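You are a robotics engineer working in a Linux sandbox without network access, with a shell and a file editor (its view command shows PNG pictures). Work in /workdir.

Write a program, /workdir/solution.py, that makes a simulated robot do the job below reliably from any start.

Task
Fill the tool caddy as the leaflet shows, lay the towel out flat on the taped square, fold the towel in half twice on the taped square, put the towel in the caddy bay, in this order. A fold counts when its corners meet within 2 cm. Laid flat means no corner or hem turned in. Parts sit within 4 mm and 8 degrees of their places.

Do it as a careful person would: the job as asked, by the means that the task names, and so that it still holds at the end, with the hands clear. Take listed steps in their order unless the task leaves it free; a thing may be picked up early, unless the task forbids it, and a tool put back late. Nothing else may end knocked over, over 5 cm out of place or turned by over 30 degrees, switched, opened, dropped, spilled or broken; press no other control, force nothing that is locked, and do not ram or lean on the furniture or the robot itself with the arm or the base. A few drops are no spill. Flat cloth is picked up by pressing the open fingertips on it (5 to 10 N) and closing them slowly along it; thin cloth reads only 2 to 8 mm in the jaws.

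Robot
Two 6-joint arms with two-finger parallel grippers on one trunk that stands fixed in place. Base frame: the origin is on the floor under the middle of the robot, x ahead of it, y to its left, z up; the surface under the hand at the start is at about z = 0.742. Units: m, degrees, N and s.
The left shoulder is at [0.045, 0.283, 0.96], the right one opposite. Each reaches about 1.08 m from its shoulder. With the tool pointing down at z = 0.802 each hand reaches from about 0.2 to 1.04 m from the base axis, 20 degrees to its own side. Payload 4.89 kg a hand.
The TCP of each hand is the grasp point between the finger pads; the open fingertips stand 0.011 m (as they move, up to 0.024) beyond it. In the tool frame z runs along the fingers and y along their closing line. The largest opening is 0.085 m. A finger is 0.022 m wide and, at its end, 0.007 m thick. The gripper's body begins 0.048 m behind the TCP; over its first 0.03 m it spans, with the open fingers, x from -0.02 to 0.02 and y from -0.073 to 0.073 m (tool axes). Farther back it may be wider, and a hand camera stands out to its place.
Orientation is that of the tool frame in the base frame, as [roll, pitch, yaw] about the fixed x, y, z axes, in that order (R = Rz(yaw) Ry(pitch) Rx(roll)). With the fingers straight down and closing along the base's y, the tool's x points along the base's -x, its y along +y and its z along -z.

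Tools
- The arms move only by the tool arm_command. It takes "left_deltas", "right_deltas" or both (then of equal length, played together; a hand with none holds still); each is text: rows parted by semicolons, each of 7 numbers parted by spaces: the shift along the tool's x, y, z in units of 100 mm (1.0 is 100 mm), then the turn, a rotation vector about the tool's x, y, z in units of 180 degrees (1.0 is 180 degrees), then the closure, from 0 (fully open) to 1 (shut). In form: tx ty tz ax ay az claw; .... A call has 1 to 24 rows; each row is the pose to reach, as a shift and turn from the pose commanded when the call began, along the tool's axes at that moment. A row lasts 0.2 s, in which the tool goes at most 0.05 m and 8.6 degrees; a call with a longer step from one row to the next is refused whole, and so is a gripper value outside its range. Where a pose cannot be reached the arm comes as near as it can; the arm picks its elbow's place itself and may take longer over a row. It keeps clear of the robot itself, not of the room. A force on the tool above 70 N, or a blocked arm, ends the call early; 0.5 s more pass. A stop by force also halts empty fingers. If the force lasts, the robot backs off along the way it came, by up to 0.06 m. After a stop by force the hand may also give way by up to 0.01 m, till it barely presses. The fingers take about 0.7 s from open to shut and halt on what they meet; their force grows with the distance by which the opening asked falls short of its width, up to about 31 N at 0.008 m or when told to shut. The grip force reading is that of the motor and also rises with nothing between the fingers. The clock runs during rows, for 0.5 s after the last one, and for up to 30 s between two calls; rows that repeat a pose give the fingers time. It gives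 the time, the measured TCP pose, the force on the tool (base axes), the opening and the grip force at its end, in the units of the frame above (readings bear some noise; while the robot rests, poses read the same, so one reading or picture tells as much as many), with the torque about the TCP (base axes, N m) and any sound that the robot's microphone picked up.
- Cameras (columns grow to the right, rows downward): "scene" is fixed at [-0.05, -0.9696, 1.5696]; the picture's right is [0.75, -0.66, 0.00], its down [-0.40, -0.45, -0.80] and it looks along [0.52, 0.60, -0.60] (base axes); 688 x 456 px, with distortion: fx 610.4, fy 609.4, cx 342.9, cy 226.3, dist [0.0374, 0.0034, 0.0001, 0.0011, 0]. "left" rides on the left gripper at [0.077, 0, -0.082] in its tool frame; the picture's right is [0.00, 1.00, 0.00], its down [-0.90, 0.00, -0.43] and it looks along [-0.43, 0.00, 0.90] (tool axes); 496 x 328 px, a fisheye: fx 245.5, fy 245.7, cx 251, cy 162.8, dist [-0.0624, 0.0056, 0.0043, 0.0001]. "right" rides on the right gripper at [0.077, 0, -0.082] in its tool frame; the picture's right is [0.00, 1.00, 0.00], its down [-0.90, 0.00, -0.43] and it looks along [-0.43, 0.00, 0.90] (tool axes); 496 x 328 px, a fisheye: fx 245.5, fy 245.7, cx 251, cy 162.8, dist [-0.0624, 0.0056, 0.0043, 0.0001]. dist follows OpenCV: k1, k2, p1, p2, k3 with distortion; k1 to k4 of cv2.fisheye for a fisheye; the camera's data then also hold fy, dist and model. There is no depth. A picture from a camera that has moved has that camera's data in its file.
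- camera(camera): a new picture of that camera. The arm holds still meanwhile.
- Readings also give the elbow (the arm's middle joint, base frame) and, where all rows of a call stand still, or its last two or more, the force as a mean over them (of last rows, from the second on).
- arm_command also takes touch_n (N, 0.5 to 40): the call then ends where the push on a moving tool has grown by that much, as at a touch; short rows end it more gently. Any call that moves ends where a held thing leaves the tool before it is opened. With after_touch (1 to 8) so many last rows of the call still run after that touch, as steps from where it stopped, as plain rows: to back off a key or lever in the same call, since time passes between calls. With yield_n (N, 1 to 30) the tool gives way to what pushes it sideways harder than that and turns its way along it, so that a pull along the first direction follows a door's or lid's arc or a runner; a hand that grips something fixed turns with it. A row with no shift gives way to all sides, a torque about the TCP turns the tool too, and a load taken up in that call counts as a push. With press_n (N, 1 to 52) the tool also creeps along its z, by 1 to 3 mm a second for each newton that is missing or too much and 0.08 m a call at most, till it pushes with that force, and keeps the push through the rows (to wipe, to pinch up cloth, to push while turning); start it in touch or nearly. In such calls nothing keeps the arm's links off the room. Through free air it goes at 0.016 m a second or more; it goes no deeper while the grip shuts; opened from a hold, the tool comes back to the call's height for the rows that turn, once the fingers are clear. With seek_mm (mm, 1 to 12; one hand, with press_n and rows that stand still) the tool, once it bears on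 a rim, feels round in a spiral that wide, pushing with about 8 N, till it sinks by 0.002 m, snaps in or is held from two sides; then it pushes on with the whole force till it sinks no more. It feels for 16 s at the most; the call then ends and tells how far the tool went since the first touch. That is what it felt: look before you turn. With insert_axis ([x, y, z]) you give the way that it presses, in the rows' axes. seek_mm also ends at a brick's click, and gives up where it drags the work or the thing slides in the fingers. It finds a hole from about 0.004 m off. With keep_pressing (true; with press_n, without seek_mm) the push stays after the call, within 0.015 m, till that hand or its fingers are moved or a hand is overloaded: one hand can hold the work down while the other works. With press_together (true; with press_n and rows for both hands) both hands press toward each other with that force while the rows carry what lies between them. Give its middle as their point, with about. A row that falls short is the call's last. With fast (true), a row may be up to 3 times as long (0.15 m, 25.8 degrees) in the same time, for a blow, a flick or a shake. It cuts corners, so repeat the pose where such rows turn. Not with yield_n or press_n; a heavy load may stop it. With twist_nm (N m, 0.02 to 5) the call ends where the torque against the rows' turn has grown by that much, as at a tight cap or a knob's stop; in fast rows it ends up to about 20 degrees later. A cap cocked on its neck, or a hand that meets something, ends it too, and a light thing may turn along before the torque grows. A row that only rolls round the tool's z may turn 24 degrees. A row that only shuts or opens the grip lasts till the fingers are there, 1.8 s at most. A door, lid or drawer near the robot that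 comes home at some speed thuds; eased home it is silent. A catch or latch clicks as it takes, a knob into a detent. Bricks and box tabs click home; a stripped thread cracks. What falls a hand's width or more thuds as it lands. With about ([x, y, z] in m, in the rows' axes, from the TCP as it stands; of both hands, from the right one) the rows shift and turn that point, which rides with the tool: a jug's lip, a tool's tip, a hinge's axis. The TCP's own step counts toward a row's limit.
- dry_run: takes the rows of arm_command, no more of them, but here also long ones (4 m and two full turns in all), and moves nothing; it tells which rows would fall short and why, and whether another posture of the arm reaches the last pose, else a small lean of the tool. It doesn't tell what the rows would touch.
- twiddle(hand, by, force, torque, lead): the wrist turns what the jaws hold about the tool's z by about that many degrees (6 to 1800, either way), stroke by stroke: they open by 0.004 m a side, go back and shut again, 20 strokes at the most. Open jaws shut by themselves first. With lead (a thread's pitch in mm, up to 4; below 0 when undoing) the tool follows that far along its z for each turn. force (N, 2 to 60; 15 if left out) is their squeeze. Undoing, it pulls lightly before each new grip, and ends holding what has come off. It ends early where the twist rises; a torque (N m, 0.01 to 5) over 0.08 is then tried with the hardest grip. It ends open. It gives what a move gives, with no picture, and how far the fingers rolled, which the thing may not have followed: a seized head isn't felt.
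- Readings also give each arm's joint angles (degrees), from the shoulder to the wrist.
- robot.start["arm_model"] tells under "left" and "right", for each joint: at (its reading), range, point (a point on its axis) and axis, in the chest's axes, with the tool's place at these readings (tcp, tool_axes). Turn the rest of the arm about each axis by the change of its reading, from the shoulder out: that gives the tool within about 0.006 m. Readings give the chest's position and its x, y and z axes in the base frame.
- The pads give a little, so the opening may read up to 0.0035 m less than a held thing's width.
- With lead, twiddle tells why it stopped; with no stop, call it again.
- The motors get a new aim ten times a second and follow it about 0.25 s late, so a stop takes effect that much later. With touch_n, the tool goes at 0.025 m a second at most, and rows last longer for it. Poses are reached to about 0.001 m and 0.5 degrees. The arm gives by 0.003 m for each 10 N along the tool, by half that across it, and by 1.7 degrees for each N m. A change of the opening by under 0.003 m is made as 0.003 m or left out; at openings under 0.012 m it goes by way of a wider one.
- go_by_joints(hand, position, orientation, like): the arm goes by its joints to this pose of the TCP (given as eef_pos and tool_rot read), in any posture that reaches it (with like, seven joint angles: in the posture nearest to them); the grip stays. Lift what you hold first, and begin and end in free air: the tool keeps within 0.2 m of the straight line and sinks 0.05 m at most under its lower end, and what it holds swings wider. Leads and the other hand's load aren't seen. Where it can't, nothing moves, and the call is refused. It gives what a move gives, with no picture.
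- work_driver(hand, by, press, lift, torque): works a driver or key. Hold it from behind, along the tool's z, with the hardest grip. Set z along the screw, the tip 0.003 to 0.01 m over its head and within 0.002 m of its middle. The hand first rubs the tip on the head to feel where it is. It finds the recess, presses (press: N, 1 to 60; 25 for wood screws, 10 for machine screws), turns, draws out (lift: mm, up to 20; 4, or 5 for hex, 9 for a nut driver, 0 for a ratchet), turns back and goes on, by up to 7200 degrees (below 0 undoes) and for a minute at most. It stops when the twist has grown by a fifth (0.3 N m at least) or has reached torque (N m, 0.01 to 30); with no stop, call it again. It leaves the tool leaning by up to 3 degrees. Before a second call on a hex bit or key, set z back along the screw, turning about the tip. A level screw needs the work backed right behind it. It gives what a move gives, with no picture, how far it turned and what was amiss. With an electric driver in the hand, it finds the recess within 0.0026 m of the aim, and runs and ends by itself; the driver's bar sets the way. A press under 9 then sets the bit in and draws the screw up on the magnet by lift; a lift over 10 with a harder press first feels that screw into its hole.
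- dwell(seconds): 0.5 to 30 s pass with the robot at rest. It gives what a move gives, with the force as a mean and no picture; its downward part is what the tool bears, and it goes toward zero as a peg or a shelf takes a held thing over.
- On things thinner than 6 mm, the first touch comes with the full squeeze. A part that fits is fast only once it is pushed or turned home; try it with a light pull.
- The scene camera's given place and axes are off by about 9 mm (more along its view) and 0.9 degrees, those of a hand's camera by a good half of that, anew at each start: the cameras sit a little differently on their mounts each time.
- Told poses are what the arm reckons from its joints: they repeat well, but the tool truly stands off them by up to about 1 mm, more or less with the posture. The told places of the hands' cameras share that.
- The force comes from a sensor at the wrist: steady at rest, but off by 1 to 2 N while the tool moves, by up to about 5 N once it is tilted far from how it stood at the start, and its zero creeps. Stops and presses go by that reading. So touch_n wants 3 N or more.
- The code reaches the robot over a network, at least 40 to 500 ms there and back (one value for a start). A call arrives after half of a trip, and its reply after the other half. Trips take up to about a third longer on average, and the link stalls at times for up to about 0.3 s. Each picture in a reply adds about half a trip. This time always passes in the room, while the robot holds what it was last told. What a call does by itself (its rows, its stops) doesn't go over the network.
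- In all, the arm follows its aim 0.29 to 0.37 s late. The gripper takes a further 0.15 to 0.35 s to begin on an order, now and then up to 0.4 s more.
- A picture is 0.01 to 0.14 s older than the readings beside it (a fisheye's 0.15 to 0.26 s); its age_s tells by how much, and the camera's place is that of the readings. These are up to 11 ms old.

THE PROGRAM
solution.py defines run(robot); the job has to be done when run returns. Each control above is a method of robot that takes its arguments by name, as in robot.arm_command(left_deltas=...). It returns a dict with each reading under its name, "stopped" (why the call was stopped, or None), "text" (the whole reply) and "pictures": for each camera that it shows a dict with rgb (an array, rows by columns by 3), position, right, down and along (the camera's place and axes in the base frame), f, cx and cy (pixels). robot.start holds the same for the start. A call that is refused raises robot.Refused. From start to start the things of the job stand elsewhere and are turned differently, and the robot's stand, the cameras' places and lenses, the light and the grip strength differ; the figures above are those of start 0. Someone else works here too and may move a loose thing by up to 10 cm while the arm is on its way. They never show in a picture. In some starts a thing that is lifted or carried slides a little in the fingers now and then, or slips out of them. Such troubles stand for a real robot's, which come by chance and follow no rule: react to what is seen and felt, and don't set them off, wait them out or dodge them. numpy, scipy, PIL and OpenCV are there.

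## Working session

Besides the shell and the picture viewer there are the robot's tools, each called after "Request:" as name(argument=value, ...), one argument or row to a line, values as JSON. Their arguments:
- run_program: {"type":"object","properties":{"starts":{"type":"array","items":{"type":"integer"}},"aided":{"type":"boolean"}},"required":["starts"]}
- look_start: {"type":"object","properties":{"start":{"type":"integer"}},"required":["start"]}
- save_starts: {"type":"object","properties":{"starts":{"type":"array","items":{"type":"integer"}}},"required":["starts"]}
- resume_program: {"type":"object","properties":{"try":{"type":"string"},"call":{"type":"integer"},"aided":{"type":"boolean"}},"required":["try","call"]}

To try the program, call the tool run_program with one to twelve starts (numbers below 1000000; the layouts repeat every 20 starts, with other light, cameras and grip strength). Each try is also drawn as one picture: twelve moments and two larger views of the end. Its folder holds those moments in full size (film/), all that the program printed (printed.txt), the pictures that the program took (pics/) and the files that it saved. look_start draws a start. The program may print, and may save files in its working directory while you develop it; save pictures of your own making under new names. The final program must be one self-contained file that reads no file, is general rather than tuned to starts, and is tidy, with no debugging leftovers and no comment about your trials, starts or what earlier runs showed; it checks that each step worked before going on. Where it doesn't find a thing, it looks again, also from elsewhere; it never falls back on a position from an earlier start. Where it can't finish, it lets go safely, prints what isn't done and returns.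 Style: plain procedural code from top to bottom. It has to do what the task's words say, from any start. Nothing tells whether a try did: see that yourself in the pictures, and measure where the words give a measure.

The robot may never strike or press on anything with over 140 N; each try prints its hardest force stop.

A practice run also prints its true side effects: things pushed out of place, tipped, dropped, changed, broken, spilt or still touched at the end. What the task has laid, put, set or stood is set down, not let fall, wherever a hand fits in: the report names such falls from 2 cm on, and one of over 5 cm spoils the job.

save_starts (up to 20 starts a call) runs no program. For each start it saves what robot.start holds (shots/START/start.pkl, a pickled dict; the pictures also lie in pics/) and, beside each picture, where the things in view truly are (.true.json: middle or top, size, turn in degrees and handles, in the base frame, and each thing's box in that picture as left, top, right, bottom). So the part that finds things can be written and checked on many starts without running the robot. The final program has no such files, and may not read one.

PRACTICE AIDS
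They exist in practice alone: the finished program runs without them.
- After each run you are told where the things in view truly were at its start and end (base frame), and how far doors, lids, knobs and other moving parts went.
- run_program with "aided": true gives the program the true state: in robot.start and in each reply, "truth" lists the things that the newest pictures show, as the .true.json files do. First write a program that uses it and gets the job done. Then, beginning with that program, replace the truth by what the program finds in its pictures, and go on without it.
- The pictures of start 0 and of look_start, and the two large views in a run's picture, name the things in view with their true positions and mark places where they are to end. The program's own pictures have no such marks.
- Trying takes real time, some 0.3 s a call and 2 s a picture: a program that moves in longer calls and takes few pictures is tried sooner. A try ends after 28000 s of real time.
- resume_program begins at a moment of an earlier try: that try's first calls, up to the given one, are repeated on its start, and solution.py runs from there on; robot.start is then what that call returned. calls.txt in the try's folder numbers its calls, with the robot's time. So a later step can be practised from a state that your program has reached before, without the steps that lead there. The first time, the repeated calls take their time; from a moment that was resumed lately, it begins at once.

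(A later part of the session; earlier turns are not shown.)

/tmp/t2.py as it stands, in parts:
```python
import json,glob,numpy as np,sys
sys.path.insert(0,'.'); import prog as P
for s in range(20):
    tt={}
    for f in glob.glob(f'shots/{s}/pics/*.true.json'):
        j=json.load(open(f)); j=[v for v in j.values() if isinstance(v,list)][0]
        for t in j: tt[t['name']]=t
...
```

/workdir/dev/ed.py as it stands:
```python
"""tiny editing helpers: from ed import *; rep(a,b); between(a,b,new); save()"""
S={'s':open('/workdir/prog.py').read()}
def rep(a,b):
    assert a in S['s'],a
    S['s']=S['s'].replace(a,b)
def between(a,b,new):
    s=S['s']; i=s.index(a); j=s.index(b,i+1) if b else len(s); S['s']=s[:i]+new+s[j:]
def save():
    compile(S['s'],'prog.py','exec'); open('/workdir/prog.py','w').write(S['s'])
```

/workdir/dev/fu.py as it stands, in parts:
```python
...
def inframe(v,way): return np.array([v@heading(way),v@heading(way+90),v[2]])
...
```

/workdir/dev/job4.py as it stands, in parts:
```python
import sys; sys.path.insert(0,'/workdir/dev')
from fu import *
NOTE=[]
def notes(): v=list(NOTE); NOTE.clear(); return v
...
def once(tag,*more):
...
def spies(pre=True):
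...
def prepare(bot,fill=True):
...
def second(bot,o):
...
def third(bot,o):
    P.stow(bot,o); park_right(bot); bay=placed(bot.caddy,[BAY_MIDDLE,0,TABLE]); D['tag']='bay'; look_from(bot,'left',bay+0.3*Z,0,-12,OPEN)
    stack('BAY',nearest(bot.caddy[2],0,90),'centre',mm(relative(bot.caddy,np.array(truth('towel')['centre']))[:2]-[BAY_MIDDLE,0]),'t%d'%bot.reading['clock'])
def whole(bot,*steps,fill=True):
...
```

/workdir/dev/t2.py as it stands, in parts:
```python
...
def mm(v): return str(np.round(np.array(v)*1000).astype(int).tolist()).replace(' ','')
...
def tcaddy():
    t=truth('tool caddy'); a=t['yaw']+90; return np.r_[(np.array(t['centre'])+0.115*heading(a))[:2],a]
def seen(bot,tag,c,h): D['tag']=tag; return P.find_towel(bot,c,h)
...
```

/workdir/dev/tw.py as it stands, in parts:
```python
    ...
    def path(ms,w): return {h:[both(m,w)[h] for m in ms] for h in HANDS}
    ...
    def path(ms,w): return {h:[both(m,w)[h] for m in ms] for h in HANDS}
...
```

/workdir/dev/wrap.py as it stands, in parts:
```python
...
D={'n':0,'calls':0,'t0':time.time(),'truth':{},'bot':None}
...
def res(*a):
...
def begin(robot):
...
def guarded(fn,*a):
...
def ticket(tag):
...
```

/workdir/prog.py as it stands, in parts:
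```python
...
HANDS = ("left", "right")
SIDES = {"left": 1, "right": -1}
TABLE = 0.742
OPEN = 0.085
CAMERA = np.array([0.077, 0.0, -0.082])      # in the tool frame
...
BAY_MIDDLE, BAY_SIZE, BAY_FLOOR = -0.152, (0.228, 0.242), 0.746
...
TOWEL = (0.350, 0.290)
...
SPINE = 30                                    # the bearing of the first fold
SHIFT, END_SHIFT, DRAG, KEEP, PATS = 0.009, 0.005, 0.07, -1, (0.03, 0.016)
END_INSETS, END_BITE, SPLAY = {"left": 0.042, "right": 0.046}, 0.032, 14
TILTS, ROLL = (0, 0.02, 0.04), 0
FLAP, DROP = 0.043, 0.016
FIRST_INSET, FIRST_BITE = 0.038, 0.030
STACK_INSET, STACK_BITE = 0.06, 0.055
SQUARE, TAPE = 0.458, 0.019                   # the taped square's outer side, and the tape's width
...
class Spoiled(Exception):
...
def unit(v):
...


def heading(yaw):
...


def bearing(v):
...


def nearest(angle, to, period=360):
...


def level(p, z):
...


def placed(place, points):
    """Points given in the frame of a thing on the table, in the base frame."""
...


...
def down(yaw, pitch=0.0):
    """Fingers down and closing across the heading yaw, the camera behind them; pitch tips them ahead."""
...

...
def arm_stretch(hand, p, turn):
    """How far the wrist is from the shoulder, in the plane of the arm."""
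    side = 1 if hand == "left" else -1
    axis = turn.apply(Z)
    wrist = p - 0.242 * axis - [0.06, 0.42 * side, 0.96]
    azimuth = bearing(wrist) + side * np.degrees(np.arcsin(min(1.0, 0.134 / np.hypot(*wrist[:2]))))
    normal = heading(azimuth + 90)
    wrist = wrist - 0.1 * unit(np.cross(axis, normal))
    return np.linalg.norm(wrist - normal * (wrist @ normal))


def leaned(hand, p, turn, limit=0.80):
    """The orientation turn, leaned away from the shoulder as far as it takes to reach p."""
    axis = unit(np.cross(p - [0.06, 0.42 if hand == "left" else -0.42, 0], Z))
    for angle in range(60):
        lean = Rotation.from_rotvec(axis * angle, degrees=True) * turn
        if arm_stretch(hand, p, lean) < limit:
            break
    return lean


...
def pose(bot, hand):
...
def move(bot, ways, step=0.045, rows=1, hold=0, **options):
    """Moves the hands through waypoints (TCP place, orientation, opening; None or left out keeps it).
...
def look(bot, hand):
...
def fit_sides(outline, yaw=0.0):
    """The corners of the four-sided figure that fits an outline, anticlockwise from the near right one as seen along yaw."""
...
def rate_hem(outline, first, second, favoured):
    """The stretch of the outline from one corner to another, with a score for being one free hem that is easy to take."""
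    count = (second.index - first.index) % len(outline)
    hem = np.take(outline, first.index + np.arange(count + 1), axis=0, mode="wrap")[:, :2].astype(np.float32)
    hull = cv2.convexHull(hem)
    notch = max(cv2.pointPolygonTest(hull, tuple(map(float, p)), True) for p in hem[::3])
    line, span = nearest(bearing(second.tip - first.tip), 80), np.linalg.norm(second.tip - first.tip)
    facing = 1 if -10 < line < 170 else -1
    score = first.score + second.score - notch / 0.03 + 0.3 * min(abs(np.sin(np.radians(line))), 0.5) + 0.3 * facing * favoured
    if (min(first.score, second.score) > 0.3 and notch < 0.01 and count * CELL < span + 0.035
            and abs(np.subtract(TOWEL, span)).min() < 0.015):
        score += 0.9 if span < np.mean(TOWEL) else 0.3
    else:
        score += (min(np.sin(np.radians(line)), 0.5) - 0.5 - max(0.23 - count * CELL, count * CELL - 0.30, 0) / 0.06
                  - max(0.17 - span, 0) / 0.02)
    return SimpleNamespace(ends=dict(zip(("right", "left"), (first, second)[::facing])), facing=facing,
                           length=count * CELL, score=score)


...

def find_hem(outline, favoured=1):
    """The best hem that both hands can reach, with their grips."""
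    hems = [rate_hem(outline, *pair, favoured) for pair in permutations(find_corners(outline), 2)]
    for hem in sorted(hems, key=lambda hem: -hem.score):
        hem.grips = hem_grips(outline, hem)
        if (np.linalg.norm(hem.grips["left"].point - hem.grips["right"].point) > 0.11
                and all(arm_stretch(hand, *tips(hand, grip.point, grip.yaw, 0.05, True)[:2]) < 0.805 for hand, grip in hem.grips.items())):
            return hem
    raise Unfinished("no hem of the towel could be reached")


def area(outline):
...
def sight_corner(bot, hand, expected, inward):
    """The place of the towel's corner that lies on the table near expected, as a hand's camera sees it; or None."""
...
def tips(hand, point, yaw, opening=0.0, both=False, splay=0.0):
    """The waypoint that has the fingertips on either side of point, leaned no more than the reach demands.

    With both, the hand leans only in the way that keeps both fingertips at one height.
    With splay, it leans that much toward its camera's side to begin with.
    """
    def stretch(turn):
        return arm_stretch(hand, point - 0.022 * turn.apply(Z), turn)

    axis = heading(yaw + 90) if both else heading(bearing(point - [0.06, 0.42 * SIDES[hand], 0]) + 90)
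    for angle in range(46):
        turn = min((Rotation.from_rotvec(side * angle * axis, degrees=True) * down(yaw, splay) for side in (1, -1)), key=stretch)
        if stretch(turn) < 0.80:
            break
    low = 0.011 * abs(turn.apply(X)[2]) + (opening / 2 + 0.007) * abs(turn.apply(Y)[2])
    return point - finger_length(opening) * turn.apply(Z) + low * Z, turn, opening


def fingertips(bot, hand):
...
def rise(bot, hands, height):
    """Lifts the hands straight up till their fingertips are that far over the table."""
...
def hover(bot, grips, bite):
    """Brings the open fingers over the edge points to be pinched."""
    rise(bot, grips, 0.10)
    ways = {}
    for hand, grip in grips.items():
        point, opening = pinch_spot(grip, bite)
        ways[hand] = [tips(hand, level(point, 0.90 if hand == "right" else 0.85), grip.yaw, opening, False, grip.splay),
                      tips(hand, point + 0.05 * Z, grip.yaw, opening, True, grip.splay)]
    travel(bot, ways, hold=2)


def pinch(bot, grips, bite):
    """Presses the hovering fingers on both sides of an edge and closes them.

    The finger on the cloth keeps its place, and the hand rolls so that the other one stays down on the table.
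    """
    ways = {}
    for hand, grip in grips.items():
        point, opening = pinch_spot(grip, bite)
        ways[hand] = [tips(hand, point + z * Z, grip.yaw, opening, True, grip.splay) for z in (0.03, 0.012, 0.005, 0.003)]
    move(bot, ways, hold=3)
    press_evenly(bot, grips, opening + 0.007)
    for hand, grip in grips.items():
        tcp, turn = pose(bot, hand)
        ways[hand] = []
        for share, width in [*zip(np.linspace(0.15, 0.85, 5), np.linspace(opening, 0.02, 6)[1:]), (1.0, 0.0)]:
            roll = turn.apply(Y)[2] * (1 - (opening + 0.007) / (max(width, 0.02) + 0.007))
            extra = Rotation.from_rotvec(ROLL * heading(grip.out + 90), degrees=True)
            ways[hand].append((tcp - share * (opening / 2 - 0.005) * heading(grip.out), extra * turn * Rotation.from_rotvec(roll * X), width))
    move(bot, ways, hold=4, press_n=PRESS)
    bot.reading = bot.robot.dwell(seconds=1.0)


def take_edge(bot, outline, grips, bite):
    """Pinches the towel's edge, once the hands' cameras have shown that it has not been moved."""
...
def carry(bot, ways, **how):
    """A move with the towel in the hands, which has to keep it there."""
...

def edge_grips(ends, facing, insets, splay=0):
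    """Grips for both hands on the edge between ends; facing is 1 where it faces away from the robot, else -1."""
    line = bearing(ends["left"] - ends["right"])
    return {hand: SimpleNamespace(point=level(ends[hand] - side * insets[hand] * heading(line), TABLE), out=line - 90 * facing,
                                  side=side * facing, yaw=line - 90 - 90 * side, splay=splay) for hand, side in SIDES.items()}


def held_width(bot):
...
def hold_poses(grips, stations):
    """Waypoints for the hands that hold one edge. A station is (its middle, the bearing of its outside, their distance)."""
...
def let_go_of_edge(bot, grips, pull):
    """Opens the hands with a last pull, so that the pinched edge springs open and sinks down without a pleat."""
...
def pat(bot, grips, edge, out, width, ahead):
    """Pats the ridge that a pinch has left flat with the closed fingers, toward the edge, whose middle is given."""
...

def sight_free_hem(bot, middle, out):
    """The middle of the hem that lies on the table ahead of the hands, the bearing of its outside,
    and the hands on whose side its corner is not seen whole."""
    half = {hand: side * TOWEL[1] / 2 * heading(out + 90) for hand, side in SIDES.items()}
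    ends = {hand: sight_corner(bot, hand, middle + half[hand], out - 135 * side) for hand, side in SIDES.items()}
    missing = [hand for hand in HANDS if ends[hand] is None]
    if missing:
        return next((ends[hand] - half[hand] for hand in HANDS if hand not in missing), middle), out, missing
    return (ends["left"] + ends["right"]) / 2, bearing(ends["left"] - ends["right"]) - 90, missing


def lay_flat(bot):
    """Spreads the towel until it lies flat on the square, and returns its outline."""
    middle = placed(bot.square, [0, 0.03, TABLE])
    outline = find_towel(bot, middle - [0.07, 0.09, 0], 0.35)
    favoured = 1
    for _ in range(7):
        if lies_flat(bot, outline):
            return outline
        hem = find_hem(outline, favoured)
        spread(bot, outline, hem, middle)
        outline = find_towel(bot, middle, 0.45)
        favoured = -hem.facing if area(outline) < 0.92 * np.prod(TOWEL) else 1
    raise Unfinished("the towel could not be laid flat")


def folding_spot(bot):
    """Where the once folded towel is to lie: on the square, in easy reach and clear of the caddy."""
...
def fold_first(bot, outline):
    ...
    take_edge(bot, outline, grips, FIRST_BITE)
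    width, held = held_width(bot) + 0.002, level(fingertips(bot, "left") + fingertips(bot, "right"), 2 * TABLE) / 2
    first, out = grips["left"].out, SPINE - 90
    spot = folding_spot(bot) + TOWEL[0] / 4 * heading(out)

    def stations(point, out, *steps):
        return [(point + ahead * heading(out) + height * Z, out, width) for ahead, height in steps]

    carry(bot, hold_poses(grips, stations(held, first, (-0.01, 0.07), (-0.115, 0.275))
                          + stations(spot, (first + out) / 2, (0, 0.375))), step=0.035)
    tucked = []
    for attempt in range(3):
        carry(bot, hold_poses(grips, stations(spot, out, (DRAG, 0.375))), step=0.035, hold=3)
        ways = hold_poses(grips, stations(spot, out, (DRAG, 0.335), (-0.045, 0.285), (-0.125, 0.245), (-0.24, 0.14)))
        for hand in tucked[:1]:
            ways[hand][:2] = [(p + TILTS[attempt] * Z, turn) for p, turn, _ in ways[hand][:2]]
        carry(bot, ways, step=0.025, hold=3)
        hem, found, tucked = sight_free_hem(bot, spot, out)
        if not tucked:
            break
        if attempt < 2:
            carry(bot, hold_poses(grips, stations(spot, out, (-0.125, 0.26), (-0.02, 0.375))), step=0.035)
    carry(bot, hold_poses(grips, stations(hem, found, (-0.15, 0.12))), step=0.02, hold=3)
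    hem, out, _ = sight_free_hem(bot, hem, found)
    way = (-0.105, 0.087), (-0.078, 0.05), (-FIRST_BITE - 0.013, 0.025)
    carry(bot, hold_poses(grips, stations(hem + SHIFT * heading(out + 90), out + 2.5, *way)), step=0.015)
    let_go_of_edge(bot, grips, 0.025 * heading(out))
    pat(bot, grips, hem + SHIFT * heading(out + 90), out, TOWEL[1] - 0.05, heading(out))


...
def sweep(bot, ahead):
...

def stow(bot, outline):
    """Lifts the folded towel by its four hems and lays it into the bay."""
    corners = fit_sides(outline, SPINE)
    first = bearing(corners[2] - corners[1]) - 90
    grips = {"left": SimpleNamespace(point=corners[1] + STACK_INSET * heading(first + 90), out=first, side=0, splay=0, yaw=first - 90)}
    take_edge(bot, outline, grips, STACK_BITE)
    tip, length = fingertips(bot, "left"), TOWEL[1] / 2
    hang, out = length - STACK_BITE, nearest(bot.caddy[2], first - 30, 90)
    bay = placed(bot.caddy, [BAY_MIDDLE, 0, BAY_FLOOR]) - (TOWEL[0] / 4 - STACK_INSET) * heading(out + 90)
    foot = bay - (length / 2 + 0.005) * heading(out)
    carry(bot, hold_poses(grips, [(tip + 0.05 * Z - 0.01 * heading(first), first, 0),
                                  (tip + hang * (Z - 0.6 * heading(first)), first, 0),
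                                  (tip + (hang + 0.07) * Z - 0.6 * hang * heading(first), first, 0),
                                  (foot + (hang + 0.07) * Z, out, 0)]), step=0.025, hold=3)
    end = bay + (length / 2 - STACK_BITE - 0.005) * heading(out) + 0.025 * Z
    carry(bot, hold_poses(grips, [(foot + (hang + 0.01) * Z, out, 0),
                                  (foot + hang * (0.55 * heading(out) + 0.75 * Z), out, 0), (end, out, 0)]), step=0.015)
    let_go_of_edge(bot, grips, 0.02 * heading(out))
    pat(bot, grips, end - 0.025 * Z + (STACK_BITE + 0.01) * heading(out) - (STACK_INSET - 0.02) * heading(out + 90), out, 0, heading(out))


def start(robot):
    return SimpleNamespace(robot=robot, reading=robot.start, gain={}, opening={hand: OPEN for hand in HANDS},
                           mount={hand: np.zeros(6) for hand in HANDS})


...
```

```bash
cd /workdir; cat > /tmp/e.py <<'EOF'
import sys; sys.path.insert(0,'/workdir/dev')
from ed import *
rep("min(first.score, second.score) > 0.3 and notch","min(first.score, second.score) > 0.1 and notch")
rep("        score += 0.9 if span < np.mean(TOWEL) else 0.3","        score += 0.9 if span < np.mean(TOWEL) else 0.3 if area(outline) < 0.92 * np.prod(TOWEL) else -0.9")
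rep('''def find_hem(outline, favoured=1):''','''def can_pinch(hand, grip):
    """Whether the arm reaches a grip and its wrist turns far enough."""
    twist = nearest(grip.yaw, -90 * SIDES[hand]) - bearing(grip.point - SHOULDERS[hand]) - 10 * SIDES[hand]
    return abs(twist) < 170 and arm_stretch(hand, *tips(hand, grip.point, grip.yaw, 0.05, True)[:2]) < 0.805


def find_hem(outline, favoured=1):''')
rep('''all(arm_stretch(hand, *tips(hand, grip.point, grip.yaw, 0.05, True)[:2]) < 0.805 for hand, grip in hem.grips.items())):''','''all(can_pinch(hand, grip) for hand, grip in hem.grips.items())):''')
rep('''TABLE = 0.742
''','''SHOULDERS = {"left": np.array([0.06, 0.42, 0.96]), "right": np.array([0.06, -0.42, 0.96])}
TABLE = 0.742
''')
rep('''    side = 1 if hand == "left" else -1
    axis = turn.apply(Z)
    wrist = p - 0.242 * axis - [0.06, 0.42 * side, 0.96]
    azimuth = bearing(wrist) + side *''','''    axis = turn.apply(Z)
    wrist = p - 0.242 * axis - SHOULDERS[hand]
    azimuth = bearing(wrist) + SIDES[hand] *''')
rep('''p - [0.06, 0.42 if hand == "left" else -0.42, 0], Z''','''p - SHOULDERS[hand], Z''')
rep('''point - [0.06, 0.42 * SIDES[hand], 0]''','''point - SHOULDERS[hand]''')
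rep('''        ways[hand] = [tips(hand, level(point, 0.90 if hand == "right" else 0.85), grip.yaw, opening, False, grip.splay),
                      tips(hand, point + 0.05 * Z, grip.yaw, opening, True, grip.splay)]''','''        above = tips(hand, level(point, 0.90 if hand == "right" else 0.85), grip.yaw, opening, False, grip.splay)
        halfway = (pose(bot, hand)[0] + above[0]) / 2, down(nearest(grip.yaw, -90 * SIDES[hand]) / 2 + 20 * (hand == "right"))
        ways[hand] = [halfway, above, tips(hand, point + 0.05 * Z, grip.yaw, opening, True, grip.splay)]''')
rep('''            extra = Rotation.from_rotvec(ROLL * heading(grip.out + 90), degrees=True)
''','')
rep("extra * turn * Rotation.from_rotvec(roll * X)","turn * Rotation.from_rotvec(KEEP * roll * X)")
rep("TILTS, ROLL = (0, 0.02, 0.04), 0","TILT = 0.0")
rep("0.009, 0.005, 0.07, -1, (0.03, 0.016)","0.008, 0.004, 0.07, 1, (0.03, 0.016)")
between('''    carry(bot, hold_poses(grips, stations(held, first''','''    way = (-0.105''','''    carry(bot, hold_poses(grips, stations(held, first, (-0.01, 0.07), (-0.115, 0.275)) + stations(spot, (first + out) / 2, (0, 0.375))
                          + stations(spot, out, (DRAG, 0.375))), step=0.035, hold=3)
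    ways = hold_poses(grips, stations(spot, out, (DRAG, 0.335), (-0.045, 0.285), (-0.125, 0.245), (-0.24, 0.14)))
    ways["left"][:2] = [(p + TILT * Z, turn) for p, turn, _ in ways["left"][:2]]
    carry(bot, ways, step=0.025, hold=3)
    hem, out = sight_free_hem(bot, spot, out)
    carry(bot, hold_poses(grips, stations(hem, out, (-0.15, 0.12))), step=0.02, hold=3)
    hem, out = sight_free_hem(bot, hem, out)
''')
between('def sight_free_hem(','def lay_flat(','''def sight_free_hem(bot, middle, out):
    """The middle of the hem that lies on the table ahead of the hands, and the bearing of its outside."""
    half = {hand: side * TOWEL[1] / 2 * heading(out + 90) for hand, side in SIDES.items()}
    ends = {hand: sight_corner(bot, hand, middle + half[hand], out - 135 * side) for hand, side in SIDES.items()}
    if ends["left"] is None or ends["right"] is None:
        return next((ends[hand] - half[hand] for hand in HANDS if ends[hand] is not None), middle), out
    return (ends["left"] + ends["right"]) / 2, bearing(ends["left"] - ends["right"]) - 90


''')
rep("def edge_grips(ends, facing, insets, splay=0):","def edge_grips(ends, facing, insets, splays=None):")
rep("yaw=line - 90 - 90 * side, splay=splay) for","yaw=line - 90 - 90 * side, splay=splays[hand] if splays else 0) for")
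rep('''{"left": 0.042, "right": 0.046}, 0.032, 14''','''{"left": 0.03, "right": 0.046}, 0.034, {"left": 20, "right": 0}''')
between('def stow(','def start(','''def stow(bot, outline):
    """Takes the folded towel by its last fold and draws it over the rim into the bay, so that its corners never hang."""
    corners = fit_sides(outline, SPINE)
    first, out = bearing(corners[0] - corners[3]) - 90, nearest(bot.caddy[2], -90, 90)
    grips = {"left": SimpleNamespace(point=(corners[0] + corners[3]) / 2, out=first, side=0, splay=0, yaw=first + 90)}
    take_edge(bot, outline, grips, STACK_BITE)
    tip, bay, ahead = fingertips(bot, "left"), placed(bot.caddy, [BAY_MIDDLE, 0, BAY_FLOOR]), heading(out)
    end = bay + (TOWEL[1] / 4 - STACK_BITE + 0.005) * ahead
    carry(bot, hold_poses(grips, [(level(tip + 0.01 * heading(first), TABLE + 0.04), first, 0), (bay - 0.17 * ahead + SLED * Z, out, 0),
                                  (end - 0.03 * ahead + SLED * Z, out, 0), (end + 0.02 * Z, out, 0)]), step=0.015)
    let_go_of_edge(bot, grips, 0.0 * ahead)


''')
rep("STACK_INSET, STACK_BITE = 0.06, 0.055","SLED, STACK_BITE = 0.04, 0.045")
save()
EOF
python3 /tmp/e.py; cat >> dev/job4.py <<'EOF'
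def lay_spies():
    fh=P.find_hem
    def spyh(*a):
        h=fh(*a); K=corners(); NOTE.append('hem'+''.join(str(np.linalg.norm(K-c.tip,axis=1).argmin()) for c in h.ends.values())); return h
    P.find_hem=spyh
import t2 as _t2
def corners(): return _t2.corners()[D.get('order',[0,1,2,3])]
def flat(bot,fill=False,pre=False):
    lay_spies(); spies(pre); prepare(bot,fill); o=P.lay_flat(bot)
    K=corners(); q=fit_sides(o); D['order']=[int(np.linalg.norm(K-c,axis=1).argmin()) for c in q[[0,3,2,1]]]
    if D['order']!=[0,1,2,3]: res('order',D['order'])
    return o
EOF
cat > solution.py <<'EOF'
import sys; sys.path.insert(0,'/workdir/dev')
from job4 import *
def probe(bot,tag,u,cams=('right',)):
    for c in cams: D['tag']=tag; look(bot,c)
    K=corners(); t=level(fingertips(bot,'right'),TABLE); NOTE.append(tag[0]+''.join(mm(inframe(K[i]-t,bearing(u))[[0,2]]) for i in (3,0)))
def fold2(bot,outline,bite,mode):
    for attempt in range(3):
        q=fit_sides(outline,SPINE); G=edge_grips({'left':q[3],'right':q[0]},-1,P.END_INSETS,P.SPLAY)
        take_edge(bot,outline,G,bite)
        if attempt==0: length=np.linalg.norm(q[1]-q[0]); mid=(q[0]+q[1])/2
        u=unit(q[1]-q[0]); v,out=np.cross(Z,u),bearing(-u); probe(bot,'pinch',u)
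        held=(fingertips(bot,'left')+fingertips(bot,'right'))/2
        radius=length/2-bite-0.010; fold=mid+((held-mid)@v)*v; w=held_width(bot)
        arc=[(fold-radius*np.cos(a)*u+max(0.9*radius*np.sin(a),P.DROP)*Z-P.END_SHIFT*a/np.pi*v,out,w) for a in np.radians(np.arange(20,181,20))]
        carry(bot,hold_poses(G,arc[:2]),step=0.02,hold=3); probe(bot,'forty',u,('left','right'))
        if corners()[0][2]>TABLE+0.02 or attempt==2: break
        res('  LOST',*notes())
        carry(bot,hold_poses(G,[(level(held,TABLE+0.02)+0.005*u,out,w)]),step=0.02); let_go_of_edge(bot,G,-0.015*u)
        P.pat(bot,G,(G['left'].point+G['right'].point)/2,out,w,-u)
        outline=seen(bot,'again',folding_spot(bot),0.35); once('again'); bite+=0.008
    carry(bot,hold_poses(G,arc[2:]),step=0.02,hold=3); probe(bot,'land',u)
    move(bot,{h:[(None,None,0.04)] for h in HANDS},hold=3); probe(bot,'open',u)
    if mode==0: sweep(bot,u)
    else: move(bot,{h:[(pose(bot,h)[0]+x*u+z*Z,) for x,z in ((0.004,0.008),(0.02,0.008),(0.032,0.004),(0.04,-0.003))] for h in HANDS},step=0.01)
    probe(bot,'swept',u)
    rise(bot,HANDS,0.06); P.pat(bot,G,q[1]+0.08*v,out,0.12,u)
def job(bot):
    k=ticket('w'); bite=(0.034,0.040)[k%2]; mode=k//2%2; P.TILT=0.03*(k%3==0 or D['truth']['tool caddy']['yaw']<-150); P.STACK_BITE=(0.045,0.038,0.052)[k%3]
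    res(k,'bite',bite,'mode',mode,'tilt',P.TILT,'stack',P.STACK_BITE)
    P.fold_second=lambda bot,o: fold2(bot,o,bite,mode)
    o=flat(bot)
    for step in (first,second,third):
        if o is not None: o=step(bot,o)
def run(robot):
    guarded(job,begin(robot))
EOF
sed -i "s/stack('BAY',nearest(bot.caddy\[2\],0,90)/stack('BAY',nearest(bot.caddy[2],90,90)/" dev/job4.py; python3 -c "import sys; sys.path.insert(0,'.'); import solution"
```

```text
(no output)
```

Request:
run_program(
  starts=[382,387,381,383,384,388,390,391,394,396,397,399],
  aided=true,
)

```text
start 382: the program ran to its end; ended at 154 s after 89 calls; force stops 0; side effects: none; picture: runs/047_start382/film.png
truly, at the start (base frame, m): tool caddy middle [0.447, -0.068, 0.756], turned -161.0 degrees; agate mortar middle [0.327, -0.325, 0.761], turned -90.0 degrees; brass sieve middle [0.4, -0.325, 0.76], turned -90.0 degrees; agate pestle middle [0.458, -0.325, 0.783], turned -90.0 degrees; powder brush middle [0.509, -0.325, 0.797], turned -90.0 degrees; micro spatula middle [0.56, -0.325, 0.802], turned -90.0 degrees; towel middle [0.4, 0.183, 0.759], its own corners [[0.331, 0.112, 0.743], [0.33, 0.197, 0.762], [0.423, 0.341, 0.743], [0.489, 0.111, 0.764]], 33% lying open; taped square top [0.5, 0.26, 0.742], turned -90.0 degrees; caddy bay top [0.435, -0.034, 0.746], turned -161.0 degrees; grinding kit leaflet middle [0.755, -0.2, 0.875], turned -98.0 degrees; white drying tray middle [0.44, -0.325, 0.754], turned -90.0 degrees
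truly, at the end (base frame, m): tool caddy middle [0.447, -0.068, 0.756], turned -161.0 degrees; agate mortar middle [0.327, -0.325, 0.761], turned -90.0 degrees; brass sieve middle [0.4, -0.325, 0.76], turned -90.0 degrees; agate pestle middle [0.458, -0.325, 0.783], turned -90.0 degrees; powder brush middle [0.509, -0.325, 0.797], turned -90.0 degrees; micro spatula middle [0.56, -0.325, 0.802], turned -90.0 degrees; towel middle [0.545, 0.311, 0.744], its own corners [[0.469, 0.155, 0.743], [0.67, 0.328, 0.743], [0.715, 0.322, 0.743], [0.474, 0.158, 0.744]], 52% lying open; taped square top [0.5, 0.26, 0.742], turned -90.0 degrees; caddy bay top [0.435, -0.034, 0.746], turned -161.0 degrees; white drying tray middle [0.44, -0.325, 0.754], turned -90.0 degrees; grinding kit leaflet middle [0.755, -0.2, 0.875], turned -98.0 degrees

start 387: the program ran to its end; ended at 389 s after 197 calls; force stops 0; side effects: none; picture: runs/047_start387/film.png
truly, at the start (base frame, m): tool caddy middle [0.609, -0.26, 0.756], turned -100.0 degrees; agate mortar middle [0.486, -0.478, 0.761], turned -88.0 degrees; brass sieve middle [0.559, -0.476, 0.76], turned -88.0 degrees; agate pestle middle [0.617, -0.473, 0.783], turned -88.0 degrees; powder brush middle [0.668, -0.471, 0.797], turned -88.0 degrees; micro spatula middle [0.719, -0.469, 0.802], turned -88.0 degrees; towel middle [0.59, 0.035, 0.759], its own corners [[0.546, -0.03, 0.743], [0.525, 0.072, 0.756], [0.586, 0.193, 0.744], [0.682, -0.026, 0.743]], 32% lying open; taped square top [0.65, 0.11, 0.742], turned -90.0 degrees; caddy bay top [0.573, -0.254, 0.746], turned -100.0 degrees; white drying tray middle [0.599, -0.474, 0.754], turned -88.0 degrees; grinding kit leaflet middle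 [0.918, -0.372, 0.875], turned -95.0 degrees
truly, at the end (base frame, m): tool caddy middle [0.609, -0.26, 0.756], turned -100.0 degrees; agate mortar middle [0.486, -0.478, 0.761], turned -88.0 degrees; brass sieve middle [0.559, -0.476, 0.76], turned -88.0 degrees; agate pestle middle [0.617, -0.473, 0.783], turned -88.0 degrees; powder brush middle [0.668, -0.471, 0.797], turned -88.0 degrees; micro spatula middle [0.719, -0.469, 0.802], turned -88.0 degrees; towel middle [0.62, 0.091, 0.744], its own corners [[0.789, 0.098, 0.749], [0.538, -0.027, 0.745], [0.539, -0.061, 0.746], [0.79, 0.095, 0.747]], 52% lying open; taped square top [0.65, 0.11, 0.742], turned -90.0 degrees; caddy bay top [0.573, -0.254, 0.746], turned -100.0 degrees; white drying tray middle [0.599, -0.474, 0.754], turned -88.0 degrees

start 381: the program ran to its end; ended at 229 s after 134 calls; force stops 0; side effects: none; picture: runs/047_start381/film.png
truly, at the start (base frame, m): tool caddy middle [0.624, -0.077, 0.756], turned -93.0 degrees; agate mortar middle [0.478, -0.285, 0.761], turned -90.0 degrees; brass sieve middle [0.551, -0.286, 0.76], turned -90.0 degrees; agate pestle middle [0.609, -0.286, 0.783], turned -90.0 degrees; powder brush middle [0.66, -0.286, 0.797], turned -90.0 degrees; micro spatula middle [0.711, -0.286, 0.802], turned -90.0 degrees; towel middle [0.535, 0.241, 0.759], its own corners [[0.491, 0.153, 0.743], [0.51, 0.292, 0.751], [0.501, 0.405, 0.743], [0.678, 0.206, 0.743]], 36% lying open; taped square top [0.65, 0.31, 0.742], turned -90.0 degrees; caddy bay top [0.588, -0.075, 0.746], turned -93.0 degrees; white drying tray middle [0.591, -0.286, 0.754], turned -90.0 degrees; grinding kit leaflet middle [0.919, -0.189, 0.875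], turned -88.0 degrees
truly, at the end (base frame, m): tool caddy middle [0.629, -0.114, 0.756], turned -88.0 degrees; agate mortar middle [0.478, -0.286, 0.761], turned -90.0 degrees; brass sieve middle [0.551, -0.286, 0.76], turned -90.0 degrees; agate pestle middle [0.609, -0.286, 0.783], turned -90.0 degrees; powder brush middle [0.66, -0.286, 0.797], turned -90.0 degrees; micro spatula middle [0.711, -0.287, 0.802], turned -90.0 degrees; towel middle [0.586, -0.078, 0.751], its own corners [[0.678, -0.018, 0.759], [0.664, -0.006, 0.747], [0.667, -0.013, 0.749], [0.676, -0.012, 0.755]], 26% lying open; taped square top [0.65, 0.31, 0.742], turned -90.0 degrees; caddy bay top [0.593, -0.115, 0.746], turned -88.0 degrees; white drying tray middle [0.591, -0.286, 0.754], turned -90.0 degrees; grinding kit leaflet middle [0.919, -0.189, 0.875], turned -88.0 degrees

start 383: the program ran to its end; ended at 279 s after 136 calls; force stops 0; side effects: none; picture: runs/047_start383/film.png
truly, at the start (base frame, m): tool caddy middle [0.522, -0.098, 0.756], turned 178.0 degrees; agate mortar middle [0.377, -0.325, 0.761], turned -90.0 degrees; brass sieve middle [0.45, -0.325, 0.76], turned -90.0 degrees; agate pestle middle [0.508, -0.325, 0.783], turned -90.0 degrees; powder brush middle [0.559, -0.325, 0.797], turned -90.0 degrees; micro spatula middle [0.61, -0.325, 0.802], turned -90.0 degrees; towel middle [0.438, 0.155, 0.758], its own corners [[0.396, 0.101, 0.743], [0.373, 0.196, 0.757], [0.438, 0.306, 0.743], [0.537, 0.076, 0.743]], 32% lying open; taped square top [0.55, 0.26, 0.742], turned -90.0 degrees; caddy bay top [0.524, -0.062, 0.746], turned 178.0 degrees; white drying tray middle [0.49, -0.325, 0.754], turned -90.0 degrees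; grinding kit leaflet middle [0.825, -0.132, 0.875], turned -96.0 degrees
truly, at the end (base frame, m): tool caddy middle [0.517, -0.242, 0.756], turned 178.0 degrees; agate mortar middle [0.37, -0.434, 0.761], turned -92.0 degrees; brass sieve middle [0.443, -0.437, 0.76], turned -92.0 degrees; agate pestle middle [0.501, -0.439, 0.783], turned -92.0 degrees; powder brush middle [0.552, -0.441, 0.797], turned -92.0 degrees; micro spatula middle [0.603, -0.443, 0.802], turned -92.0 degrees; towel middle [0.527, -0.048, 0.756], its own corners [[0.631, -0.04, 0.751], [0.614, -0.001, 0.743], [0.613, 0.003, 0.746], [0.632, -0.005, 0.751]], 22% lying open; taped square top [0.55, 0.26, 0.742], turned -90.0 degrees; caddy bay top [0.519, -0.206, 0.746], turned 178.0 degrees; grinding kit leaflet middle [0.825, -0.132, 0.875], turned -96.0 degrees; white drying tray middle [0.483, -0.439, 0.754], turned -92.0 degrees

start 384: the program ran to its end; ended at 219 s after 137 calls; force stops 0; side effects: none; picture: runs/047_start384/film.png
truly, at the start (base frame, m): tool caddy middle [0.491, -0.206, 0.756], turned -103.0 degrees; agate mortar middle [0.377, -0.425, 0.761], turned -90.0 degrees; brass sieve middle [0.45, -0.425, 0.76], turned -90.0 degrees; agate pestle middle [0.508, -0.425, 0.783], turned -90.0 degrees; powder brush middle [0.559, -0.425, 0.797], turned -90.0 degrees; micro spatula middle [0.61, -0.425, 0.802], turned -90.0 degrees; towel middle [0.442, 0.036, 0.759], its own corners [[0.397, -0.03, 0.743], [0.421, 0.099, 0.753], [0.436, 0.19, 0.743], [0.553, -0.022, 0.743]], 32% lying open; taped square top [0.55, 0.16, 0.742], turned -90.0 degrees; caddy bay top [0.455, -0.198, 0.746], turned -103.0 degrees; grinding kit leaflet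 middle [0.807, -0.232, 0.875], turned -91.0 degrees; white drying tray middle [0.49, -0.425, 0.754], turned -90.0 degrees
truly, at the end (base frame, m): tool caddy middle [0.491, -0.206, 0.756], turned -103.0 degrees; agate mortar middle [0.377, -0.425, 0.761], turned -90.0 degrees; brass sieve middle [0.45, -0.425, 0.76], turned -90.0 degrees; agate pestle middle [0.508, -0.425, 0.783], turned -90.0 degrees; powder brush middle [0.559, -0.425, 0.797], turned -90.0 degrees; micro spatula middle [0.61, -0.425, 0.802], turned -90.0 degrees; towel middle [0.455, -0.194, 0.751], its own corners [[0.549, -0.174, 0.766], [0.558, -0.148, 0.747], [0.556, -0.152, 0.749], [0.553, -0.155, 0.763]], 26% lying open; taped square top [0.55, 0.16, 0.742], turned -90.0 degrees; caddy bay top [0.455, -0.198, 0.746], turned -103.0 degrees; white drying tray middle [0.49, -0.425, 0.754], turned -90.0 degrees; grinding kit leaflet middle [0.807, -0.232, 0.875], turned -91.0 degrees

start 388: the program ran to its end; ended at 235 s after 137 calls; force stops 0; side effects: none; picture: runs/047_start388/film.png
truly, at the start (base frame, m): tool caddy middle [0.516, -0.174, 0.756], turned -87.0 degrees; agate mortar middle [0.439, -0.381, 0.761], turned -89.0 degrees; brass sieve middle [0.512, -0.379, 0.76], turned -89.0 degrees; agate pestle middle [0.57, -0.378, 0.783], turned -89.0 degrees; powder brush middle [0.621, -0.377, 0.797], turned -89.0 degrees; micro spatula middle [0.671, -0.376, 0.802], turned -89.0 degrees; towel middle [0.495, 0.177, 0.76], its own corners [[0.463, 0.114, 0.743], [0.463, 0.233, 0.757], [0.476, 0.326, 0.743], [0.606, 0.123, 0.744]], 31% lying open; taped square top [0.6, 0.21, 0.742], turned -90.0 degrees; caddy bay top [0.479, -0.176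, 0.746], turned -87.0 degrees; white drying tray middle [0.552, -0.378, 0.754], turned -89.0 degrees; grinding kit leaflet middle [0.862, -0.204, 0.875], turned -97.0 degrees
truly, at the end (base frame, m): tool caddy middle [0.516, -0.174, 0.756], turned -87.0 degrees; agate mortar middle [0.439, -0.381, 0.761], turned -89.0 degrees; brass sieve middle [0.512, -0.379, 0.76], turned -89.0 degrees; agate pestle middle [0.57, -0.378, 0.783], turned -89.0 degrees; powder brush middle [0.621, -0.377, 0.797], turned -89.0 degrees; micro spatula middle [0.671, -0.376, 0.802], turned -89.0 degrees; towel middle [0.478, -0.162, 0.75], its own corners [[0.56, -0.101, 0.759], [0.554, -0.079, 0.747], [0.552, -0.08, 0.749], [0.564, -0.097, 0.756]], 27% lying open; taped square top [0.6, 0.21, 0.742], turned -90.0 degrees; caddy bay top [0.479, -0.176, 0.746], turned -87.0 degrees; white drying tray middle [0.552, -0.378, 0.754], turned -89.0 degrees; grinding kit leaflet middle [0.862, -0.204, 0.875], turned -97.0 degrees

start 390: the program ran to its end; ended at 294 s after 141 calls; force stops 0; side effects: none; picture: runs/047_start390/film.png
truly, at the start (base frame, m): tool caddy middle [0.629, -0.278, 0.756], turned -94.0 degrees; agate mortar middle [0.527, -0.475, 0.761], turned -90.0 degrees; brass sieve middle [0.6, -0.475, 0.76], turned -90.0 degrees; agate pestle middle [0.658, -0.475, 0.783], turned -90.0 degrees; powder brush middle [0.709, -0.475, 0.797], turned -90.0 degrees; micro spatula middle [0.76, -0.475, 0.802], turned -90.0 degrees; towel middle [0.677, 0.071, 0.758], its own corners [[0.62, 0.022, 0.743], [0.6, 0.107, 0.754], [0.714, 0.229, 0.743], [0.776, -0.017, 0.743]], 36% lying open; taped square top [0.7, 0.11, 0.742], turned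 -90.0 degrees; caddy bay top [0.593, -0.275, 0.746], turned -94.0 degrees; white drying tray middle [0.64, -0.475, 0.754], turned -90.0 degrees
truly, at the end (base frame, m): tool caddy middle [0.629, -0.278, 0.756], turned -94.0 degrees; agate mortar middle [0.527, -0.475, 0.761], turned -90.0 degrees; brass sieve middle [0.6, -0.475, 0.76], turned -90.0 degrees; agate pestle middle [0.658, -0.475, 0.783], turned -90.0 degrees; powder brush middle [0.709, -0.475, 0.797], turned -90.0 degrees; micro spatula middle [0.76, -0.475, 0.802], turned -90.0 degrees; towel middle [0.598, -0.269, 0.75], its own corners [[0.696, -0.227, 0.759], [0.689, -0.207, 0.747], [0.687, -0.204, 0.748], [0.687, -0.203, 0.758]], 26% lying open; taped square top [0.7, 0.11, 0.742], turned -90.0 degrees; caddy bay top [0.593, -0.275, 0.746], turned -94.0 degrees; white drying tray middle [0.64, -0.475, 0.754], turned -90.0 degrees; grinding kit leaflet middle [0.972, -0.338, 0.875], turned -87.0 degrees

start 391: the program ran to its end; ended at 246 s after 136 calls; force stops 0; side effects: none; picture: runs/047_start391/film.png
truly, at the start (base frame, m): tool caddy middle [0.515, -0.129, 0.756], turned -91.0 degrees; agate mortar middle [0.427, -0.325, 0.761], turned -90.0 degrees; brass sieve middle [0.5, -0.325, 0.76], turned -90.0 degrees; agate pestle middle [0.558, -0.325, 0.783], turned -90.0 degrees; powder brush middle [0.609, -0.325, 0.797], turned -90.0 degrees; micro spatula middle [0.66, -0.325, 0.802], turned -90.0 degrees; towel middle [0.481, 0.194, 0.756], its own corners [[0.422, 0.122, 0.743], [0.408, 0.22, 0.743], [0.466, 0.35, 0.743], [0.635, 0.174, 0.744]], 37% lying open; taped square top [0.6, 0.26, 0.742], turned -90.0 degrees; caddy bay top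 [0.479, -0.128, 0.746], turned -91.0 degrees; grinding kit leaflet middle [0.865, -0.227, 0.875], turned -89.0 degrees; white drying tray middle [0.54, -0.325, 0.754], turned -90.0 degrees
truly, at the end (base frame, m): tool caddy middle [0.515, -0.129, 0.756], turned -91.0 degrees; agate mortar middle [0.427, -0.325, 0.761], turned -90.0 degrees; brass sieve middle [0.5, -0.325, 0.76], turned -90.0 degrees; agate pestle middle [0.558, -0.325, 0.783], turned -90.0 degrees; powder brush middle [0.609, -0.325, 0.797], turned -90.0 degrees; micro spatula middle [0.66, -0.325, 0.802], turned -90.0 degrees; towel middle [0.478, -0.127, 0.751], its own corners [[0.566, -0.065, 0.764], [0.56, -0.06, 0.747], [0.558, -0.064, 0.749], [0.57, -0.054, 0.755]], 27% lying open; taped square top [0.6, 0.26, 0.742], turned -90.0 degrees; caddy bay top [0.479, -0.128, 0.746], turned -91.0 degrees; white drying tray middle [0.54, -0.325, 0.754], turned -90.0 degrees; grinding kit leaflet middle [0.865, -0.227, 0.875], turned -89.0 degrees

start 394: the program ran to its end; ended at 222 s after 137 calls; force stops 0; side effects: none; picture: runs/047_start394/film.png
truly, at the start (base frame, m): tool caddy middle [0.587, -0.17, 0.756], turned -87.0 degrees; agate mortar middle [0.475, -0.381, 0.761], turned -86.0 degrees; brass sieve middle [0.548, -0.375, 0.76], turned -86.0 degrees; agate pestle middle [0.606, -0.371, 0.783], turned -86.0 degrees; powder brush middle [0.657, -0.367, 0.797], turned -86.0 degrees; micro spatula middle [0.707, -0.363, 0.802], turned -86.0 degrees; towel middle [0.594, 0.152, 0.758], its own corners [[0.543, 0.095, 0.743], [0.514, 0.178, 0.744], [0.6, 0.307, 0.743], [0.693, 0.071, 0.743]], 32% lying open; taped square top [0.65, 0.21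, 0.742], turned -90.0 degrees; caddy bay top [0.55, -0.172, 0.746], turned -87.0 degrees; white drying tray middle [0.588, -0.372, 0.754], turned -86.0 degrees; grinding kit leaflet middle [0.915, -0.261, 0.875], turned -79.0 degrees
truly, at the end (base frame, m): tool caddy middle [0.587, -0.17, 0.756], turned -87.0 degrees; agate mortar middle [0.475, -0.381, 0.761], turned -86.0 degrees; brass sieve middle [0.548, -0.375, 0.76], turned -86.0 degrees; agate pestle middle [0.606, -0.371, 0.783], turned -86.0 degrees; powder brush middle [0.657, -0.367, 0.797], turned -86.0 degrees; micro spatula middle [0.707, -0.363, 0.802], turned -86.0 degrees; towel middle [0.553, -0.166, 0.751], its own corners [[0.643, -0.123, 0.756], [0.636, -0.09, 0.748], [0.641, -0.101, 0.748], [0.64, -0.107, 0.758]], 27% lying open; taped square top [0.65, 0.21, 0.742], turned -90.0 degrees; caddy bay top [0.55, -0.172, 0.746], turned -87.0 degrees; white drying tray middle [0.588, -0.372, 0.754], turned -86.0 degrees; grinding kit leaflet middle [0.915, -0.261, 0.875], turned -79.0 degrees

start 396: the program ran to its end; ended at 251 s after 142 calls; force stops 0; side effects: none; picture: runs/047_start396/film.png
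truly, at the start (base frame, m): tool caddy middle [0.556, -0.236, 0.756], turned -92.0 degrees; agate mortar middle [0.427, -0.425, 0.761], turned -90.0 degrees; brass sieve middle [0.5, -0.425, 0.76], turned -90.0 degrees; agate pestle middle [0.558, -0.425, 0.783], turned -90.0 degrees; powder brush middle [0.609, -0.425, 0.797], turned -90.0 degrees; micro spatula middle [0.66, -0.425, 0.802], turned -90.0 degrees; towel middle [0.538, 0.106, 0.761], its own corners [[0.503, 0.057, 0.743], [0.474, 0.144, 0.763], [0.528, 0.254, 0.743], [0.649, 0.052, 0.743]], 31% lying open; taped square top [0.6, 0.16, 0.742], turned -90.0 degrees; caddy bay top [0.52, -0.235, 0.746], turned -92.0 degrees; white drying tray middle [0.54, -0.425, 0.754], turned -90.0 degrees; grinding kit leaflet middle [0.88, -0.246, 0.875], turned -75.0 degrees
truly, at the end (base frame, m): tool caddy middle [0.556, -0.236, 0.756], turned -92.0 degrees; agate mortar middle [0.427, -0.425, 0.761], turned -90.0 degrees; brass sieve middle [0.5, -0.425, 0.76], turned -90.0 degrees; agate pestle middle [0.558, -0.425, 0.783], turned -90.0 degrees; powder brush middle [0.609, -0.425, 0.797], turned -90.0 degrees; micro spatula middle [0.66, -0.425, 0.802], turned -90.0 degrees; towel middle [0.515, -0.212, 0.751], its own corners [[0.613, -0.181, 0.759], [0.593, -0.126, 0.747], [0.595, -0.125, 0.748], [0.602, -0.152, 0.758]], 29% lying open; taped square top [0.6, 0.16, 0.742], turned -90.0 degrees; caddy bay top [0.52, -0.235, 0.746], turned -92.0 degrees; white drying tray middle [0.54, -0.425, 0.754], turned -90.0 degrees; grinding kit leaflet middle [0.88, -0.246, 0.875], turned -75.0 degrees

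start 397: the program ran to its end; ended at 254 s after 138 calls; force stops 0; side effects: none; picture: runs/047_start397/film.png
truly, at the start (base frame, m): tool caddy middle [0.656, -0.13, 0.756], turned -86.0 degrees; agate mortar middle [0.527, -0.325, 0.761], turned -90.0 degrees; brass sieve middle [0.6, -0.325, 0.76], turned -90.0 degrees; agate pestle middle [0.658, -0.325, 0.783], turned -90.0 degrees; powder brush middle [0.709, -0.325, 0.797], turned -90.0 degrees; micro spatula middle [0.76, -0.325, 0.802], turned -90.0 degrees; towel middle [0.584, 0.196, 0.758], its own corners [[0.53, 0.137, 0.743], [0.538, 0.246, 0.762], [0.601, 0.358, 0.743], [0.66, 0.127, 0.743]], 32% lying open; taped square top [0.7, 0.26, 0.742], turned -90.0 degrees; caddy bay top [0.62, -0.132, 0.746], turned -86.0 degrees; white drying tray middle [0.64, -0.325, 0.754], turned -90.0 degrees; grinding kit leaflet middle [0.998, -0.183, 0.875], turned -104.0 degrees
truly, at the end (base frame, m): tool caddy middle [0.656, -0.13, 0.756], turned -86.0 degrees; agate mortar middle [0.527, -0.325, 0.761], turned -90.0 degrees; brass sieve middle [0.6, -0.325, 0.76], turned -90.0 degrees; agate pestle middle [0.658, -0.325, 0.783], turned -90.0 degrees; powder brush middle [0.709, -0.325, 0.797], turned -90.0 degrees; micro spatula middle [0.76, -0.325, 0.802], turned -90.0 degrees; towel middle [0.613, -0.12, 0.751], its own corners [[0.699, -0.07, 0.761], [0.675, -0.024, 0.747], [0.68, -0.024, 0.747], [0.689, -0.046, 0.758]], 27% lying open; taped square top [0.7, 0.26, 0.742], turned -90.0 degrees; caddy bay top [0.62, -0.132, 0.746], turned -86.0 degrees; white drying tray middle [0.64, -0.325, 0.754], turned -90.0 degrees; grinding kit leaflet middle [0.998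, -0.183, 0.875], turned -104.0 degrees

start 399: the program ran to its end; ended at 278 s after 141 calls; force stops 0; side effects: none; picture: runs/047_start399/film.png
truly, at the start (base frame, m): tool caddy middle [0.563, -0.135, 0.756], turned -90.0 degrees; agate mortar middle [0.477, -0.325, 0.761], turned -90.0 degrees; brass sieve middle [0.55, -0.325, 0.76], turned -90.0 degrees; agate pestle middle [0.608, -0.325, 0.783], turned -90.0 degrees; powder brush middle [0.659, -0.325, 0.797], turned -90.0 degrees; micro spatula middle [0.71, -0.325, 0.802], turned -90.0 degrees; towel middle [0.624, 0.205, 0.759], its own corners [[0.56, 0.149, 0.743], [0.554, 0.249, 0.76], [0.66, 0.366, 0.743], [0.717, 0.119, 0.743]], 35% lying open; taped square top [0.65, 0.26, 0.742], turned -90.0 degrees; caddy bay top [0.527, -0.135, 0.746], turned -90.0 degrees; white drying tray middle [0.59, -0.325, 0.754], turned -90.0 degrees; grinding kit leaflet middle [0.923, -0.193, 0.875], turned -70.0 degrees
truly, at the end (base frame, m): tool caddy middle [0.563, -0.137, 0.756], turned -89.0 degrees; agate mortar middle [0.477, -0.325, 0.761], turned -90.0 degrees; brass sieve middle [0.55, -0.325, 0.76], turned -90.0 degrees; agate pestle middle [0.608, -0.325, 0.783], turned -90.0 degrees; powder brush middle [0.659, -0.325, 0.797], turned -90.0 degrees; micro spatula middle [0.71, -0.325, 0.802], turned -90.0 degrees; towel middle [0.526, -0.129, 0.75], its own corners [[0.625, -0.085, 0.758], [0.61, -0.06, 0.747], [0.613, -0.06, 0.749], [0.613, -0.059, 0.757]], 27% lying open; taped square top [0.65, 0.26, 0.742], turned -90.0 degrees; caddy bay top [0.527, -0.137, 0.746], turned -89.0 degrees; white drying tray middle [0.59, -0.325, 0.754], turned -90.0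 degrees; grinding kit leaflet middle [0.923, -0.193, 0.875], turned -70.0 degrees
```

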